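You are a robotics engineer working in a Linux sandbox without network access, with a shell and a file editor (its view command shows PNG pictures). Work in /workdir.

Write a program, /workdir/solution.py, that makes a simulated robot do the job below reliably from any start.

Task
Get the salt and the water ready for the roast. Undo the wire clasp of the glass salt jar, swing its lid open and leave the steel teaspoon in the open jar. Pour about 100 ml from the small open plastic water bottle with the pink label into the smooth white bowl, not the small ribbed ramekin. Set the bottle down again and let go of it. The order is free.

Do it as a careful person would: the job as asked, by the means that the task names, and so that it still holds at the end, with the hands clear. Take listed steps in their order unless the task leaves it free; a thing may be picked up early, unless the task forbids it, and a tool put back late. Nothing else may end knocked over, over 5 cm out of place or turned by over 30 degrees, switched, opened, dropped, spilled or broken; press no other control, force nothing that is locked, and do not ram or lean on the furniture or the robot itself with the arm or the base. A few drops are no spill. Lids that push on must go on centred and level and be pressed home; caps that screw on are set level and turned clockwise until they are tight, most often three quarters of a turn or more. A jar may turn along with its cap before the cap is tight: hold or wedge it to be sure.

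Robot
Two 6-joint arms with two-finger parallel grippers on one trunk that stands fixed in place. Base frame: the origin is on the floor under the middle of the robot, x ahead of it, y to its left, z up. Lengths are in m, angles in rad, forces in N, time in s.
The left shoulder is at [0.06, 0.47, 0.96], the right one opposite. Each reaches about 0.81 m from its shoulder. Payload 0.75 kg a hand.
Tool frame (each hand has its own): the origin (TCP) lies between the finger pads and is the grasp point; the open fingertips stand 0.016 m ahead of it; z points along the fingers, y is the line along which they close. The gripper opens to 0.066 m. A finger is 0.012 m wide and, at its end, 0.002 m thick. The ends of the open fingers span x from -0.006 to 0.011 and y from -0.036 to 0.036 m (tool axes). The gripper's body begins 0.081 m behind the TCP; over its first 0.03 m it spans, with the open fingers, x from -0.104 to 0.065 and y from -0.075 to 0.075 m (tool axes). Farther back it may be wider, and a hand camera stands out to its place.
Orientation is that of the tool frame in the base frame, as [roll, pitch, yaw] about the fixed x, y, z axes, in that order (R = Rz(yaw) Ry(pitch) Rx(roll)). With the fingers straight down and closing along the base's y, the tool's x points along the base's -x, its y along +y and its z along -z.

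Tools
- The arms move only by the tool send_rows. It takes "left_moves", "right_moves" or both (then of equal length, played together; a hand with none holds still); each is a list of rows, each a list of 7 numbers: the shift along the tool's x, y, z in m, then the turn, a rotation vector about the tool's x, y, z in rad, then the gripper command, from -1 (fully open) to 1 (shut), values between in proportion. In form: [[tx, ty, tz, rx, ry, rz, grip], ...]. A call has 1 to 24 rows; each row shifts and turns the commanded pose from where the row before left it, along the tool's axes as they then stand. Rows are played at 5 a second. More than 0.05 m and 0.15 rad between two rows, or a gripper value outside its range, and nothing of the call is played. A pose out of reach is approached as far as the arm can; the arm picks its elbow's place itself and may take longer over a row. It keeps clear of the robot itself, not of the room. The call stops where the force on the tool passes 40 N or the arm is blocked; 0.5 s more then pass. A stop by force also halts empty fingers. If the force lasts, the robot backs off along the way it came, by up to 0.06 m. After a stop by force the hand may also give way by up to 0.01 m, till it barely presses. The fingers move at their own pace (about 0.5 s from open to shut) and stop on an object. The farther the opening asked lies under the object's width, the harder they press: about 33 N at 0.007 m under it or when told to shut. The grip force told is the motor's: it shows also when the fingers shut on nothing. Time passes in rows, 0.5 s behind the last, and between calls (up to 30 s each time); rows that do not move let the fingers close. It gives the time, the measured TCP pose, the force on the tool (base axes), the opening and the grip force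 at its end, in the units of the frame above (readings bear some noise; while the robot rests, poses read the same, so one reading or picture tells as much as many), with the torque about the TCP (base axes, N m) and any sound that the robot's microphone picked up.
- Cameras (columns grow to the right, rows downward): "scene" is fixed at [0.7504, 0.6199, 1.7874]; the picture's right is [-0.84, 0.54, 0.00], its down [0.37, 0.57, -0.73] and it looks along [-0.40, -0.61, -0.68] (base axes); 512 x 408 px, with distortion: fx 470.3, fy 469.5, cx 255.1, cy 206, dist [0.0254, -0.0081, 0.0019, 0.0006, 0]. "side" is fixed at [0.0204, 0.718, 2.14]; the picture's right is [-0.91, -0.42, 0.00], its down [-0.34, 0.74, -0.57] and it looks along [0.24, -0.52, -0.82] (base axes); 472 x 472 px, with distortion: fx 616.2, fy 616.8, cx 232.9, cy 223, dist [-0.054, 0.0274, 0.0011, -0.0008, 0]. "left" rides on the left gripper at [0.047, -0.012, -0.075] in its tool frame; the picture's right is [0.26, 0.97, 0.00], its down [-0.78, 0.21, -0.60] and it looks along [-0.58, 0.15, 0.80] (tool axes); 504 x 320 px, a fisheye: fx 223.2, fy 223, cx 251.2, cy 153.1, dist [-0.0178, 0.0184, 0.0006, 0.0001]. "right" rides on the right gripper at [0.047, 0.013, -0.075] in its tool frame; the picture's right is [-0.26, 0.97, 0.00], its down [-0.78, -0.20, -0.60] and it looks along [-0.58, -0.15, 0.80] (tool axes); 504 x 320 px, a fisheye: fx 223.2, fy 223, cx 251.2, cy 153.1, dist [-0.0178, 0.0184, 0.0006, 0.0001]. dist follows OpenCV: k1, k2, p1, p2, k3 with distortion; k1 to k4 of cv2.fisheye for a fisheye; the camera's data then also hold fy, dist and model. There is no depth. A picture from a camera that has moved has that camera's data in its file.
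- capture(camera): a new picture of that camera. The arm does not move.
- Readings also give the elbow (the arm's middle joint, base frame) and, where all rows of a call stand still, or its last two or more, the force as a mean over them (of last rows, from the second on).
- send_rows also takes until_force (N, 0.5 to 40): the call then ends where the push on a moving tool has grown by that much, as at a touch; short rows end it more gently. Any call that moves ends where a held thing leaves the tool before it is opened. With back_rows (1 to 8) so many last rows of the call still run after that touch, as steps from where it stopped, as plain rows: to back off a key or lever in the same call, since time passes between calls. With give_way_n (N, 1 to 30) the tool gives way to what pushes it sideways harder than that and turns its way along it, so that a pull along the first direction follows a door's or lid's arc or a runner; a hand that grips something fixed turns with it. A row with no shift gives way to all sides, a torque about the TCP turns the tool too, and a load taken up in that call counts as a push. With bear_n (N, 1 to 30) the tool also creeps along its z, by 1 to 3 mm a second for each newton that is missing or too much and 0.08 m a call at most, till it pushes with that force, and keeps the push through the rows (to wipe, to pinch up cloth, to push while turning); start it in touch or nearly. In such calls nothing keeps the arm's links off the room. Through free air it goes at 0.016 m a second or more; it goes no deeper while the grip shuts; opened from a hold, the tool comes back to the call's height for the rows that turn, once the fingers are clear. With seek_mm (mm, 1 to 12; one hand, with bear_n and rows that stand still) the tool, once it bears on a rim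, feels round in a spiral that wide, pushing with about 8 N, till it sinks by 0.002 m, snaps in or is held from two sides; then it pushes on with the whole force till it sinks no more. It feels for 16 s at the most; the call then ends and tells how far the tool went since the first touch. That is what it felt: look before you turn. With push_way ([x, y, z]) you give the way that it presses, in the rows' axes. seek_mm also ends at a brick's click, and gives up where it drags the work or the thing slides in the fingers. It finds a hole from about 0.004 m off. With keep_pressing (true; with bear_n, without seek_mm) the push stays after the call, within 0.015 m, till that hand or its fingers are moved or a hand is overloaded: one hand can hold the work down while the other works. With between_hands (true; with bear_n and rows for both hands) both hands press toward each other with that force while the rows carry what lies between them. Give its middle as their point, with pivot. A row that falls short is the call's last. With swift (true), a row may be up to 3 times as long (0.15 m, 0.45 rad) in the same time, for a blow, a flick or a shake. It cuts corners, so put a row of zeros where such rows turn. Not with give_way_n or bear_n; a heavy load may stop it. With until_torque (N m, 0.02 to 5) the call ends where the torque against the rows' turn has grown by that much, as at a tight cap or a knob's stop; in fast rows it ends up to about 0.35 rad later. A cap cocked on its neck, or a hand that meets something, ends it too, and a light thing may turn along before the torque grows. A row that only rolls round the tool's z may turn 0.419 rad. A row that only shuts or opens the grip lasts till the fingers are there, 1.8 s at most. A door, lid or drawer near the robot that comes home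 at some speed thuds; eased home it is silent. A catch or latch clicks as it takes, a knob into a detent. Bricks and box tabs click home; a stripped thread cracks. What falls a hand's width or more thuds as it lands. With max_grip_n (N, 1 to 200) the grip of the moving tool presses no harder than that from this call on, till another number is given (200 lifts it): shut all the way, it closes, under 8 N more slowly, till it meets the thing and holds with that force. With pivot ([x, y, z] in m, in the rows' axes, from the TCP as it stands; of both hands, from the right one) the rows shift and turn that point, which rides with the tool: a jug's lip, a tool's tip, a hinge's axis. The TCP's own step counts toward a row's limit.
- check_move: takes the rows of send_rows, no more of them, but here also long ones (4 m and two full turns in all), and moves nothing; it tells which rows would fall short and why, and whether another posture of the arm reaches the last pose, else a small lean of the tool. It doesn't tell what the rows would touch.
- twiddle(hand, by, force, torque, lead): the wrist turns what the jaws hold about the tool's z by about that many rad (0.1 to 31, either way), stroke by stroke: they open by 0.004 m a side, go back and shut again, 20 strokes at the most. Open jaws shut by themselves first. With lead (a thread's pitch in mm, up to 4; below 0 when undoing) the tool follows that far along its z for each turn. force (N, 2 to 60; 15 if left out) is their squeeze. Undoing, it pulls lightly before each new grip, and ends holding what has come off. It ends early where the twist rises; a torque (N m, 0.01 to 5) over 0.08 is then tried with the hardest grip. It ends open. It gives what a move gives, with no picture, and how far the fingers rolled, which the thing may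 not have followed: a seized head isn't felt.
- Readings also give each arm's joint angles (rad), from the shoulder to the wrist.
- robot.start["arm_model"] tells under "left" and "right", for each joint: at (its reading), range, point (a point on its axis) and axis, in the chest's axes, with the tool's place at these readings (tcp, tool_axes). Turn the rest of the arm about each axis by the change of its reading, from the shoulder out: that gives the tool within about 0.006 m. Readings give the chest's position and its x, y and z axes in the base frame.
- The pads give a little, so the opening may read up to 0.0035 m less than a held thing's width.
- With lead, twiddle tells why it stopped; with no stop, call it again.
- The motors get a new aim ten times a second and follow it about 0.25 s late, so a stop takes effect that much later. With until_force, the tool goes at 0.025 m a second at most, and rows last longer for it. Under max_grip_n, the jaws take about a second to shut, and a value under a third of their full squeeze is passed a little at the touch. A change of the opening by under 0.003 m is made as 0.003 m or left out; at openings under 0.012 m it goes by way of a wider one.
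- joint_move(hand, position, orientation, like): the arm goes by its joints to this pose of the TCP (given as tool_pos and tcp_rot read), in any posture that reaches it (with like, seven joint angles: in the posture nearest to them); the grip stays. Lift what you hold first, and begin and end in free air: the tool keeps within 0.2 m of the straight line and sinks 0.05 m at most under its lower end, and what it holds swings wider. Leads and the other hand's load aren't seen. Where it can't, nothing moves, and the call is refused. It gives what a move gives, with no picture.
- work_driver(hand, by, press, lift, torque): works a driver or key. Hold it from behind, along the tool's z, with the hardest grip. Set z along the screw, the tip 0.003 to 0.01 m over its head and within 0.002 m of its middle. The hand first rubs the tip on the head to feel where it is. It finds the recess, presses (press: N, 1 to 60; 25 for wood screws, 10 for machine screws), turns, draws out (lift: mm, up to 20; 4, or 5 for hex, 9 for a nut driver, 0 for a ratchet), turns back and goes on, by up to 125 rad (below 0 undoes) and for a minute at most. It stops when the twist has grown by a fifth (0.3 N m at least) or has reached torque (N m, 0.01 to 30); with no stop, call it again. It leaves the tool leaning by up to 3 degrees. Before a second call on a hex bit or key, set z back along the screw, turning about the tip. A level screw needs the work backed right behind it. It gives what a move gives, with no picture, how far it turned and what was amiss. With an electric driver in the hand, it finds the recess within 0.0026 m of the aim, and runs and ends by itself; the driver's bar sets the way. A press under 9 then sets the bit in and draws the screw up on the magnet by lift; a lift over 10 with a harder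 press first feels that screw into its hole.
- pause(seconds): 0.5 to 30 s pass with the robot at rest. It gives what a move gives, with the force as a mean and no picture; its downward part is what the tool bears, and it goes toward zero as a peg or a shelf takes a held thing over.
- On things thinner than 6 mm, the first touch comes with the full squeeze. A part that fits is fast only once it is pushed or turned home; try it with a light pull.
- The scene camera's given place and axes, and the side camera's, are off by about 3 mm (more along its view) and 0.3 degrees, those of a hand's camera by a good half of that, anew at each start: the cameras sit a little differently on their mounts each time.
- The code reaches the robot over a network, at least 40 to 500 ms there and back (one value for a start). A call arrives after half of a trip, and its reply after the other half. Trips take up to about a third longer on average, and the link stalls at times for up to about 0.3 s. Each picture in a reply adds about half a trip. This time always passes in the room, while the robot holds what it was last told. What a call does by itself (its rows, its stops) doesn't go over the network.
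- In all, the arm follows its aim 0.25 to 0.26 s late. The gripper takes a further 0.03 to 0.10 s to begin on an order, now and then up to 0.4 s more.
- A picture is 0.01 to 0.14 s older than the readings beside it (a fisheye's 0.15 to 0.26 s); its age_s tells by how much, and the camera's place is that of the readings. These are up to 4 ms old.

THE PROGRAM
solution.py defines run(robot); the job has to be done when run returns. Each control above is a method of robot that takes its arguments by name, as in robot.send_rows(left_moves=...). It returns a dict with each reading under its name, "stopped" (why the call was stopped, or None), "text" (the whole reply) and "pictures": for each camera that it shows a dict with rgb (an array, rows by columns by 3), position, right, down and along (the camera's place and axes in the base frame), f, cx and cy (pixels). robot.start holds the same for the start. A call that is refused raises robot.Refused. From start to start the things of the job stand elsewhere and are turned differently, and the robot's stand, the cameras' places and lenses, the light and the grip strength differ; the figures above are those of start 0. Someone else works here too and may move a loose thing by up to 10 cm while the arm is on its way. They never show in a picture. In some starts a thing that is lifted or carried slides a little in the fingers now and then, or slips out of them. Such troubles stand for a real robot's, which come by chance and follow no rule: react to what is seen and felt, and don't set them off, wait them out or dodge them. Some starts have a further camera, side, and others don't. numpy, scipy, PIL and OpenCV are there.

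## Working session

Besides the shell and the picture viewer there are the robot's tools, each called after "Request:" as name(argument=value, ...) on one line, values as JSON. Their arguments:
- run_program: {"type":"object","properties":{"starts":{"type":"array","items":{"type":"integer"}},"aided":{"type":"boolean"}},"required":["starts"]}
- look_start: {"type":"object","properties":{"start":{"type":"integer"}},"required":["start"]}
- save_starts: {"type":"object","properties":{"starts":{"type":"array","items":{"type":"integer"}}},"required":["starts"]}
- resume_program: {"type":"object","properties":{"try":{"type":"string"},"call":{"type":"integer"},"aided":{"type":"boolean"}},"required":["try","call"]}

Start 0 reads:
time: 0.0
left_tool_pos: [0.3007, 0.4698, 1.1584]
left_tcp_rot: [3.14, -0.003, 3.138]
left_contact_force: [0.1, -1.4, 0.7]
left_moment: [-0.01, 0.02, -0.03]
left_finger_gap: 0.0661
left_grasp_force: 0.1
left_joint angles: [0.002, -0.337, 0.0, 1.583, -0.002, 1.899, -0.003]
left_elbow: [0.0169, 0.47, 1.2629]
right_tool_pos: [0.2685, -0.2316, 1.2192]
right_tcp_rot: [-3.135, -0.005, 3.141]
right_contact_force: [-0.5, -0.3, -0.6]
right_moment: [0.0, -0.04, 0.0]
right_finger_gap: 0.0661
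right_grasp_force: 0.0
right_joint angles: [0.853, 0.017, 0.0, 0.991, 0.0, 2.143, 0.85]
right_elbow: [0.1031, -0.4211, 1.259]
chest position: [0.0, -0.0, 0.9602]
chest axes: [[1.0, 0.0, 0.0], [0.0, 1.0, 0.0], [0.0, 0.0, 1.0]]
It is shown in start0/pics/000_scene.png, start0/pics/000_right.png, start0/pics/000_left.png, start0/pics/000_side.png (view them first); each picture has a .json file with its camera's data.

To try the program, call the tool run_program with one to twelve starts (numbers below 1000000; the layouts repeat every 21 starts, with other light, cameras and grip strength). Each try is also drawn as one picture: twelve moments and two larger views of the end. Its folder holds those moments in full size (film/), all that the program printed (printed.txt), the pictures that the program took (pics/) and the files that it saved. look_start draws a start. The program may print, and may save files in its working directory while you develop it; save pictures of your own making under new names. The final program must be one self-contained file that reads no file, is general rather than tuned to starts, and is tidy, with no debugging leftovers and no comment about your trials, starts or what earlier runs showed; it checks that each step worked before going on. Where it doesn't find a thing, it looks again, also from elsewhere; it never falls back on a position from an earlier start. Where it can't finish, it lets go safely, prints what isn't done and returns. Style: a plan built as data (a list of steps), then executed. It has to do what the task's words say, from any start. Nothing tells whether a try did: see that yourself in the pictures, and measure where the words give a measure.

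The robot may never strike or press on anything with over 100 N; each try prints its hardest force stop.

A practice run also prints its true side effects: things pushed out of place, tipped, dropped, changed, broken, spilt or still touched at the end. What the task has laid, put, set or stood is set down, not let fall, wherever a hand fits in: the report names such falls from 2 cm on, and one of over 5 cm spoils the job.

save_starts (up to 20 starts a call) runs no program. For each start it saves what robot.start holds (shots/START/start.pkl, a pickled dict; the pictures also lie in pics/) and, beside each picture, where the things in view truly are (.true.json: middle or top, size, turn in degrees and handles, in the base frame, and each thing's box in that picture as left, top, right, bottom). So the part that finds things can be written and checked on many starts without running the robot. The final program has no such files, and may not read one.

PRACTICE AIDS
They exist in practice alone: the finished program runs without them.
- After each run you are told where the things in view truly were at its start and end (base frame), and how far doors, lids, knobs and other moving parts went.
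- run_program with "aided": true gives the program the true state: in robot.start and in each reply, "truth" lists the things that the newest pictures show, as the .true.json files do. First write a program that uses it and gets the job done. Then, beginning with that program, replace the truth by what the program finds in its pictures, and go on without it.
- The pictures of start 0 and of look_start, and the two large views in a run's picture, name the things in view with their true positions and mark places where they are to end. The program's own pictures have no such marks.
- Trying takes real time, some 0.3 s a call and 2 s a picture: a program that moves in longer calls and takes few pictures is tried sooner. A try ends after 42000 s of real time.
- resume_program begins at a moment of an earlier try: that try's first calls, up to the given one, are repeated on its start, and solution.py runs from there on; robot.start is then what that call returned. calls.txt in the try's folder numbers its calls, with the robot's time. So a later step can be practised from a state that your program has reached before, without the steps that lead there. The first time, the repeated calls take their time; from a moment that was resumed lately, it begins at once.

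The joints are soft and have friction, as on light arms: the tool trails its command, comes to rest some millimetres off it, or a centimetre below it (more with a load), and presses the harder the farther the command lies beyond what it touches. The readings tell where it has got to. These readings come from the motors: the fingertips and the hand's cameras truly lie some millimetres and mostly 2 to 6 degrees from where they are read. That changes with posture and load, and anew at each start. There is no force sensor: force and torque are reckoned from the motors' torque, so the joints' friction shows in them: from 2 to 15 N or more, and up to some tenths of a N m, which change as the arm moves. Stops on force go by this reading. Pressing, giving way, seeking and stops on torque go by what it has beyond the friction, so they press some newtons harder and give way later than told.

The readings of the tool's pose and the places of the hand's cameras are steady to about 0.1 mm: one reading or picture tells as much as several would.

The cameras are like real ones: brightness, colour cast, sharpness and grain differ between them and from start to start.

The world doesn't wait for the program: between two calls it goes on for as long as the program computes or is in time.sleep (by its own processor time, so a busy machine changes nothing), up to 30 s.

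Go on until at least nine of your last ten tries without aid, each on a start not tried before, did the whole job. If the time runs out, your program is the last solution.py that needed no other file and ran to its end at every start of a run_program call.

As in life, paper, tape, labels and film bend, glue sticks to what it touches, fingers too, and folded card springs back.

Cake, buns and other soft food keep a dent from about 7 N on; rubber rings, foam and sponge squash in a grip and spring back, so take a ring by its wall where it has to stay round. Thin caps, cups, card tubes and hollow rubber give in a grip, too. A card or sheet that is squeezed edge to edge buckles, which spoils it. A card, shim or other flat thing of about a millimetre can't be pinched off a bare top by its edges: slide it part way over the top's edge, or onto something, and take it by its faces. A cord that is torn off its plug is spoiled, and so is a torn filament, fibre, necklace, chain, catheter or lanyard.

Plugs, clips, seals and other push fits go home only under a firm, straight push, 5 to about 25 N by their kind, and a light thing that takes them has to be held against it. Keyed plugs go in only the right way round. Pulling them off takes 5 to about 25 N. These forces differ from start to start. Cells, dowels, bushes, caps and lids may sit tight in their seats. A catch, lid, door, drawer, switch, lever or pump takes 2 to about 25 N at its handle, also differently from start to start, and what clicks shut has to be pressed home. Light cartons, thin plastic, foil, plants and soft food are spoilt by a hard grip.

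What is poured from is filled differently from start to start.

```bash
cd /workdir; ls -laR . | head -60; nproc; free -g; python3 -c "import sys; print(sys.version)"; pip list 2>/dev/null
```

```text
.:
total 16
drwxr-xr-x  4 agent agent 4096 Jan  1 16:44 .
drwxr-xr-x 22 root  root  4096 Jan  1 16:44 ..
drwxr-xr-x  2 agent agent 4096 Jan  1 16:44 pics
drwxr-xr-x  3 agent agent 4096 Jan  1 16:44 start0

./pics:
total 8
drwxr-xr-x 2 agent agent 4096 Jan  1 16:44 .
drwxr-xr-x 4 agent agent 4096 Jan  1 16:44 ..

./start0:
total 12
drwxr-xr-x 3 agent agent 4096 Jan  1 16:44 .
drwxr-xr-x 4 agent agent 4096 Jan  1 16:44 ..
drwxr-xr-x 2 agent agent 4096 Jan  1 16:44 pics

./start0/pics:
total 1200
drwxr-xr-x 2 agent agent   4096 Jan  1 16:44 .
drwxr-xr-x 3 agent agent   4096 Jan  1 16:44 ..
-rw-r--r-- 1 agent agent    273 Jan  1  1970 000_left.json
-rw-r--r-- 1 agent agent 252521 Jan  1  1970 000_left.png
-rw-r--r-- 1 agent agent    277 Jan  1  1970 000_right.json
-rw-r--r-- 1 agent agent 267823 Jan  1  1970 000_right.png
-rw-r--r-- 1 agent agent    276 Jan  1  1970 000_scene.json
-rw-r--r-- 1 agent agent 341728 Jan  1  1970 000_scene.png
-rw-r--r-- 1 agent agent    273 Jan  1  1970 000_side.json
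-rw-r--r-- 1 agent agent 333720 Jan  1  1970 000_side.png
2
               total        used        free      shared  buff/cache   available
Mem:               3           0           3           0           0           3
Swap:              0           0           0
3.13.15 (main, Aug  5 2026, 12:25:43) [GCC 15.3.0]
```

View /workdir/start0/pics/000_scene.png

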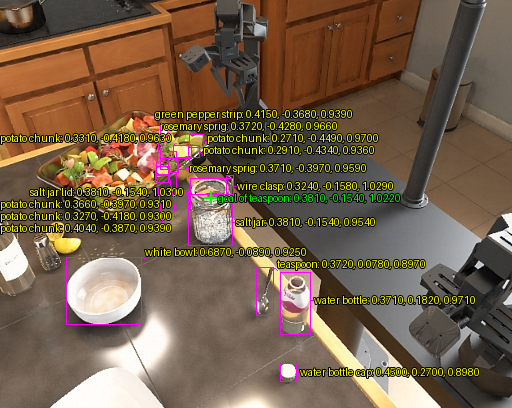

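View /workdir/start0/pics/000_right.png

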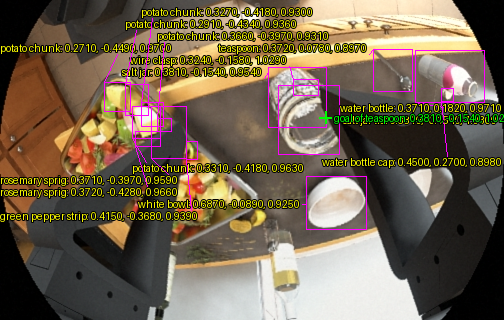

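View /workdir/start0/pics/000_left.png

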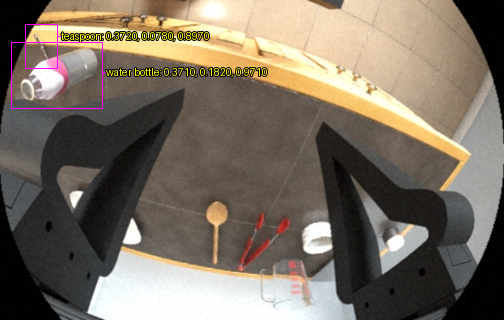

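View /workdir/start0/pics/000_side.png

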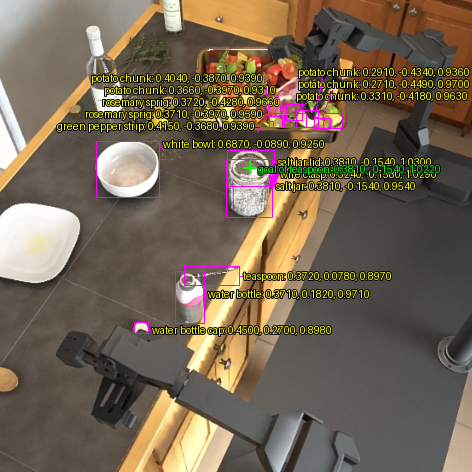

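Request:
save_starts(starts=[0,1,2,3,4,5,6,7,8,9,10,11,12,13,14,15,16,17,18,19])

```text
shots/0: start.pkl, pics/000_scene.true.json, pics/000_right.true.json, pics/000_left.true.json, pics/000_side.true.json
shots/1: start.pkl, pics/000_scene.true.json, pics/000_right.true.json, pics/000_left.true.json, pics/000_side.true.json
shots/2: start.pkl, pics/000_scene.true.json, pics/000_right.true.json, pics/000_left.true.json, pics/000_side.true.json
shots/3: start.pkl, pics/000_scene.true.json, pics/000_right.true.json, pics/000_left.true.json, pics/000_side.true.json
shots/4: start.pkl, pics/000_scene.true.json, pics/000_right.true.json, pics/000_left.true.json, pics/000_side.true.json
shots/5: start.pkl, pics/000_scene.true.json, pics/000_right.true.json, pics/000_left.true.json, pics/000_side.true.json
shots/6: start.pkl, pics/000_scene.true.json, pics/000_right.true.json, pics/000_left.true.json, pics/000_side.true.json
shots/7: start.pkl, pics/000_scene.true.json, pics/000_right.true.json, pics/000_left.true.json, pics/000_side.true.json
shots/8: start.pkl, pics/000_scene.true.json, pics/000_right.true.json, pics/000_left.true.json, pics/000_side.true.json
shots/9: start.pkl, pics/000_scene.true.json, pics/000_right.true.json, pics/000_left.true.json, pics/000_side.true.json
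shots/10: start.pkl, pics/000_scene.true.json, pics/000_right.true.json, pics/000_left.true.json, pics/000_side.true.json
shots/11: start.pkl, pics/000_scene.true.json, pics/000_right.true.json, pics/000_left.true.json, pics/000_side.true.json
shots/12: start.pkl, pics/000_scene.true.json, pics/000_right.true.json, pics/000_left.true.json, pics/000_side.true.json
shots/13: start.pkl, pics/000_scene.true.json, pics/000_right.true.json, pics/000_left.true.json, pics/000_side.true.json
shots/14: start.pkl, pics/000_scene.true.json, pics/000_right.true.json, pics/000_left.true.json, pics/000_side.true.json
shots/15: start.pkl, pics/000_scene.true.json, pics/000_right.true.json, pics/000_left.true.json, pics/000_side.true.json
shots/16: start.pkl, pics/000_scene.true.json, pics/000_right.true.json, pics/000_left.true.json, pics/000_side.true.json
shots/17: start.pkl, pics/000_scene.true.json, pics/000_right.true.json, pics/000_left.true.json, pics/000_side.true.json
shots/18: start.pkl, pics/000_scene.true.json, pics/000_right.true.json, pics/000_left.true.json, pics/000_side.true.json
shots/19: start.pkl, pics/000_scene.true.json, pics/000_right.true.json, pics/000_left.true.json, pics/000_side.true.json
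```

```bash
cd /workdir; cat start0/pics/*.json; python3 -c "
import numpy, scipy, PIL, cv2
print(numpy.__version__, scipy.__version__, PIL.__version__, cv2.__version__)
"; python3 -c "import matplotlib" ; python3 -c "import sklearn"; python3 -c "import torch"; which gcc g++ cc
```

```text
{"position": [0.2536, 0.4576, 1.2344], "right": [-0.2529, 0.9675, 0.0026], "down": [0.7789, 0.202, 0.5938], "along": [0.5739, 0.1522, -0.8046], "f": 223.2, "cx": 251.2, "cy": 153.1, "fy": 223.0, "dist": [-0.0178, 0.0184, 0.0006, 0.0001], "model": "fisheye", "age_s": 0.183}{"position": [0.2209, -0.2182, 1.2949], "right": [0.2553, 0.9668, -0.0086], "down": [0.7795, -0.2006, 0.5935], "along": [0.5721, -0.1583, -0.8048], "f": 223.2, "cx": 251.2, "cy": 153.1, "fy": 223.0, "dist": [-0.0178, 0.0184, 0.0006, 0.0001], "model": "fisheye", "age_s": 0.219}{"position": [0.7504, 0.6199, 1.7874], "right": [-0.8393, 0.5437, 0.0], "down": [0.3712, 0.5729, -0.7308], "along": [-0.3973, -0.6133, -0.6826], "f": 470.3, "cx": 255.1, "cy": 206.0, "fy": 469.5, "dist": [0.0254, -0.0081, 0.0019, 0.0006, 0], "model": "radial", "age_s": 0.042}{"position": [0.0204, 0.718, 2.14], "right": [-0.9071, -0.421, 0.0], "down": [-0.3449, 0.7431, -0.5735], "along": [0.2414, -0.5202, -0.8192], "f": 616.2, "cx": 232.9, "cy": 223.0, "fy": 616.8, "dist": [-0.054, 0.0274, 0.0011, -0.0008, 0], "model": "radial", "age_s": 0.043}2.3.5 1.16.1 12.3.0 4.12.0Traceback (most recent call last):
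  File "<string>", line 1, in <module>
    import matplotlib
ModuleNotFoundError: No module named 'matplotlib'
Traceback (most recent call last):
  File "<string>", line 1, in <module>
    import sklearn
ModuleNotFoundError: No module named 'sklearn'
Traceback (most recent call last):
  File "<string>", line 1, in <module>
    import torch
ModuleNotFoundError: No module named 'torch'
which: no gcc in (/usr/local/sbin:/usr/local/bin:/usr/sbin:/usr/bin:/sbin:/bin)
which: no g++ in (/usr/local/sbin:/usr/local/bin:/usr/sbin:/usr/bin:/sbin:/bin)
which: no cc in (/usr/local/sbin:/usr/local/bin:/usr/sbin:/usr/bin:/sbin:/bin)
```

Request:
save_starts(starts=[20])

```text
shots/20: start.pkl, pics/000_scene.true.json, pics/000_right.true.json, pics/000_left.true.json, pics/000_side.true.json
```

```bash
cd /workdir; ls shots/0 shots/0/pics; cat shots/0/pics/000_scene.true.json; python3 -c "
import pickle
d=pickle.load(open('shots/0/start.pkl','rb'))
for k,v in d.items():
    if k=='pictures':
        for c,p in v.items(): print(c,{a:(b if a!='rgb' else b.shape) for a,b in p.items()})
    else: print(k,':',v)
"
```

```text
shots/0:
pics
start.pkl

shots/0/pics:
000_left.json
000_left.png
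000_left.true.json
000_right.json
000_right.png
000_right.true.json
000_scene.json
000_scene.png
000_scene.true.json
000_side.json
000_side.png
000_side.true.json
{"time_s": 0.0, "things": [{"name": "wire clasp", "centre": [0.324, -0.158, 1.029], "handles": [[0.321, -0.158, 1.045]], "moves": "turns", "axis": [0.07, -1.0, 0.0], "pivot": [0.325, -0.158, 1.003], "now": 0.0, "shut_open": [0.0, 150.0], "box": [226, 175, 233, 194]}, {"name": "salt jar lid", "centre": [0.381, -0.154, 1.03], "handles": [[0.335, -0.157, 1.033]], "moves": "turns", "axis": [-0.07, 1.0, 0.0], "pivot": [0.435, -0.15, 1.023], "now": -0.0, "shut_open": [0.0, 125.0], "box": [190, 178, 231, 209]}, {"name": "teaspoon", "centre": [0.372, 0.078, 0.897], "size": [0.14, 0.029, 0.014], "yaw": 45.0, "tilt": 0, "foot_top_z": [0.89, 0.904], "handles": [[0.358, 0.064, 0.897]], "box": [256, 267, 273, 315]}, {"name": "salt jar", "centre": [0.381, -0.154, 0.954], "size": [0.098, 0.098, 0.128], "yaw": -86.0, "tilt": 0, "foot_top_z": [0.89, 1.018], "box": [188, 194, 232, 245]}, {"name": "water bottle", "centre": [0.371, 0.182, 0.971], "size": [0.058, 0.058, 0.163], "yaw": 89.0, "tilt": 0, "foot_top_z": [0.89, 1.053], "box": [280, 272, 310, 334]}, {"name": "white bowl", "centre": [0.687, -0.089, 0.925], "size": [0.156, 0.152, 0.069], "yaw": -69.0, "tilt": 0, "foot_top_z": [0.89, 0.959], "box": [66, 257, 141, 324]}, {"name": "potato chunk", "centre": [0.331, -0.418, 0.963], "size": [0.036, 0.045, 0.038], "yaw": -29.0, "tilt": 128, "foot_top_z": [0.928, 0.998], "box": [173, 145, 191, 158]}, {"name": "rosemary sprig", "centre": [0.371, -0.397, 0.959], "size": [0.113, 0.035, 0.018], "yaw": 14.0, "tilt": 20, "foot_top_z": [0.93, 0.988], "box": [160, 158, 185, 169]}, {"name": "potato chunk", "centre": [0.271, -0.449, 0.97], "size":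 [0.041, 0.038, 0.043], "yaw": -120.0, "tilt": 13, "foot_top_z": [0.943, 0.997], "box": [189, 134, 203, 147]}, {"name": "rosemary sprig", "centre": [0.372, -0.428, 0.966], "size": [0.095, 0.033, 0.017], "yaw": -92.0, "tilt": 29, "foot_top_z": [0.939, 0.992], "box": [160, 151, 176, 161]}, {"name": "potato chunk", "centre": [0.366, -0.397, 0.931], "size": [0.039, 0.038, 0.04], "yaw": -54.0, "tilt": 134, "foot_top_z": [0.902, 0.96], "box": [168, 161, 178, 172]}, {"name": "potato chunk", "centre": [0.291, -0.434, 0.936], "size": [0.041, 0.048, 0.039], "yaw": 79.0, "tilt": 52, "foot_top_z": [0.906, 0.966], "box": [188, 145, 199, 157]}, {"name": "green pepper strip", "centre": [0.415, -0.368, 0.939], "size": [0.055, 0.033, 0.02], "yaw": 179.0, "tilt": 85, "foot_top_z": [0.92, 0.957], "box": [155, 174, 168, 182]}, {"name": "potato chunk", "centre": [0.327, -0.418, 0.93], "size": [0.035, 0.047, 0.037], "yaw": 132.0, "tilt": 37, "foot_top_z": [0.898, 0.962], "box": [177, 157, 189, 165]}, {"name": "potato chunk", "centre": [0.404, -0.387, 0.939], "size": [0.039, 0.04, 0.038], "yaw": 109.0, "tilt": 20, "foot_top_z": [0.913, 0.966], "box": [156, 166, 169, 175]}, {"name": "water bottle cap", "centre": [0.45, 0.27, 0.898], "size": [0.031, 0.031, 0.016], "yaw": -180.0, "tilt": 0, "foot_top_z": [0.89, 0.906], "box": [280, 363, 296, 381]}]}stopped : None
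text : time: 0.0
left_tool_pos: [0.3007, 0.4698, 1.1584]
left_tcp_rot: [3.14, -0.003, 3.138]
left_contact_force: [0.1, -1.4, 0.7]
left_moment: [-0.01, 0.02, -0.03]
left_finger_gap: 0.0661
left_grasp_force: 0.1
left_joint angles: [0.002, -0.337, 0.0, 1.583, -0.002, 1.899, -0.003]
left_elbow: [0.0169, 0.47, 1.2629]
right_tool_pos: [0.2685, -0.2316, 1.2192]
right_tcp_rot: [-3.135, -0.005, 3.141]
right_contact_force: [-0.5, -0.3, -0.6]
right_moment: [0.0, -0.04, 0.0]
right_finger_gap: 0.0661
right_grasp_force: 0.0
right_joint angles: [0.853, 0.017, 0.0, 0.991, 0.0, 2.143, 0.85]
right_elbow: [0.1031, -0.4211, 1.259]
chest position: [0.0, -0.0, 0.9602]
chest axes: [[1.0, 0.0, 0.0], [0.0, 1.0, 0.0], [0.0, 0.0, 1.0]]
time : 0.0
left_tool_pos : [0.3007, 0.4698, 1.1584]
left_tcp_rot : [3.14, -0.003, 3.138]
left_contact_force : [0.1, -1.4, 0.7]
left_moment : [-0.01, 0.02, -0.03]
left_finger_gap : 0.0661
left_grasp_force : 0.1
left_joint angles : [0.002, -0.337, 0.0, 1.583, -0.002, 1.899, -0.003]
left_elbow : [0.0169, 0.47, 1.2629]
right_tool_pos : [0.2685, -0.2316, 1.2192]
right_tcp_rot : [-3.135, -0.005, 3.141]
right_contact_force : [-0.5, -0.3, -0.6]
right_moment : [0.0, -0.04, 0.0]
right_finger_gap : 0.0661
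right_grasp_force : 0.0
right_joint angles : [0.853, 0.017, 0.0, 0.991, 0.0, 2.143, 0.85]
right_elbow : [0.1031, -0.4211, 1.259]
chest position : [0.0, -0.0, 0.9602]
chest axes : [[1.0, 0.0, 0.0], [0.0, 1.0, 0.0], [0.0, 0.0, 1.0]]
scene {'position': array([0.7504, 0.6199, 1.7874]), 'right': array([-0.8393,  0.5437,  0.    ]), 'down': array([ 0.3712,  0.5729, -0.7308]), 'along': array([-0.3973, -0.6133, -0.6826]), 'f': 470.3, 'cx': 255.1, 'cy': 206.0, 'fy': 469.5, 'dist': array([ 0.0254, -0.0081,  0.0019,  0.0006,  0.    ]), 'model': 'radial', 'age_s': 0.042, 'rgb': (408, 512, 3)}
right {'position': array([ 0.2209, -0.2182,  1.2949]), 'right': array([ 0.2553,  0.9668, -0.0086]), 'down': array([ 0.7795, -0.2006,  0.5935]), 'along': array([ 0.5721, -0.1583, -0.8048]), 'f': 223.2, 'cx': 251.2, 'cy': 153.1, 'fy': 223.0, 'dist': array([-0.0178,  0.0184,  0.0006,  0.0001]), 'model': 'fisheye', 'age_s': 0.219, 'rgb': (320, 504, 3)}
left {'position': array([0.2536, 0.4576, 1.2344]), 'right': array([-0.2529,  0.9675,  0.0026]), 'down': array([0.7789, 0.202 , 0.5938]), 'along': array([ 0.5739,  0.1522, -0.8046]), 'f': 223.2, 'cx': 251.2, 'cy': 153.1, 'fy': 223.0, 'dist': array([-0.0178,  0.0184,  0.0006,  0.0001]), 'model': 'fisheye', 'age_s': 0.183, 'rgb': (320, 504, 3)}
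side {'position': array([0.0204, 0.718 , 2.14  ]), 'right': array([-0.9071, -0.421 ,  0.    ]), 'down': array([-0.3449,  0.7431, -0.5735]), 'along': array([ 0.2414, -0.5202, -0.8192]), 'f': 616.2, 'cx': 232.9, 'cy': 223.0, 'fy': 616.8, 'dist': array([-0.054 ,  0.0274,  0.0011, -0.0008,  0.    ]), 'model': 'radial', 'age_s': 0.043, 'rgb': (472, 472, 3)}
arm_model : {'left': {'at': [0.00175, -0.33632, 0.0, 1.58354, -0.0014, 1.89927, -0.00279], 'range': [[-3.05433, 3.05433], [-1.81514, 1.22173], [0.0, 0.0], [0.03491, 3.10669], [-3.05433, 3.05433], [-1.8326, 2.19911], [-3.05433, 3.05433]], 'point': [[0.06, 0.47, -0.0481], [0.06, 0.47, 0.0], [0.06, 0.47, 0.0], [0.0172, 0.4701, 0.3028], [0.2068, 0.4697, 0.3664], [0.3016, 0.4696, 0.3982], [0.3011, 0.4697, 0.2935]], 'axis': [[0.0, 0.0, -1.0], [0.0017, 1.0, 0.0], [0.0, 0.0, 0.0], [0.0017, 1.0, 0.0], [-0.9481, 0.0017, -0.318], [0.0013, 1.0, 0.0013], [0.0049, -0.0013, 1.0]], 'slides': [False, False, False, False, False, False, False], 'tcp': [0.3007, 0.4698, 0.1985], 'tool_axes': [[-1.0, 0.0033, 0.0041], [0.0033, 1.0, 0.0013], [-0.0041, 0.0013, -1.0]]}, 'right': {'at': [0.85259, 0.01763, 0.0, 0.99065, -0.00035, 2.14344, 0.85085], 'range': [[-3.05433, 3.05433], [-1.81514, 1.22173], [0.0, 0.0], [0.03491, 3.10669], [-3.05433, 3.05433], [-1.8326, 2.19911], [-3.05433, 3.05433]], 'point': [[0.06, -0.47, -0.048], [0.06, -0.47, 0.0], [0.06, -0.47, 0.0], [0.1027, -0.4212, 0.2989], [0.214, -0.2938, 0.4056], [0.2696, -0.2301, 0.4589], [0.269, -0.2309, 0.3542]], 'axis': [[0.0, 0.0, 1.0], [-0.753, 0.658, 0.0], [0.0, 0.0, 0.0], [-0.753, 0.658, 0.0], [0.5566, 0.637, 0.5333], [-0.7529, 0.6582, -0.0003], [-0.0065, -0.0078, -0.9999]], 'slides': [False, False, False, False, False, False, False], 'tcp': [0.2684, -0.2317, 0.2592], 'tool_axes': [[-1.0,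 -0.0008, 0.0057], [-0.0009, 1.0, -0.0078], [-0.0057, -0.0078, -1.0]]}}
```

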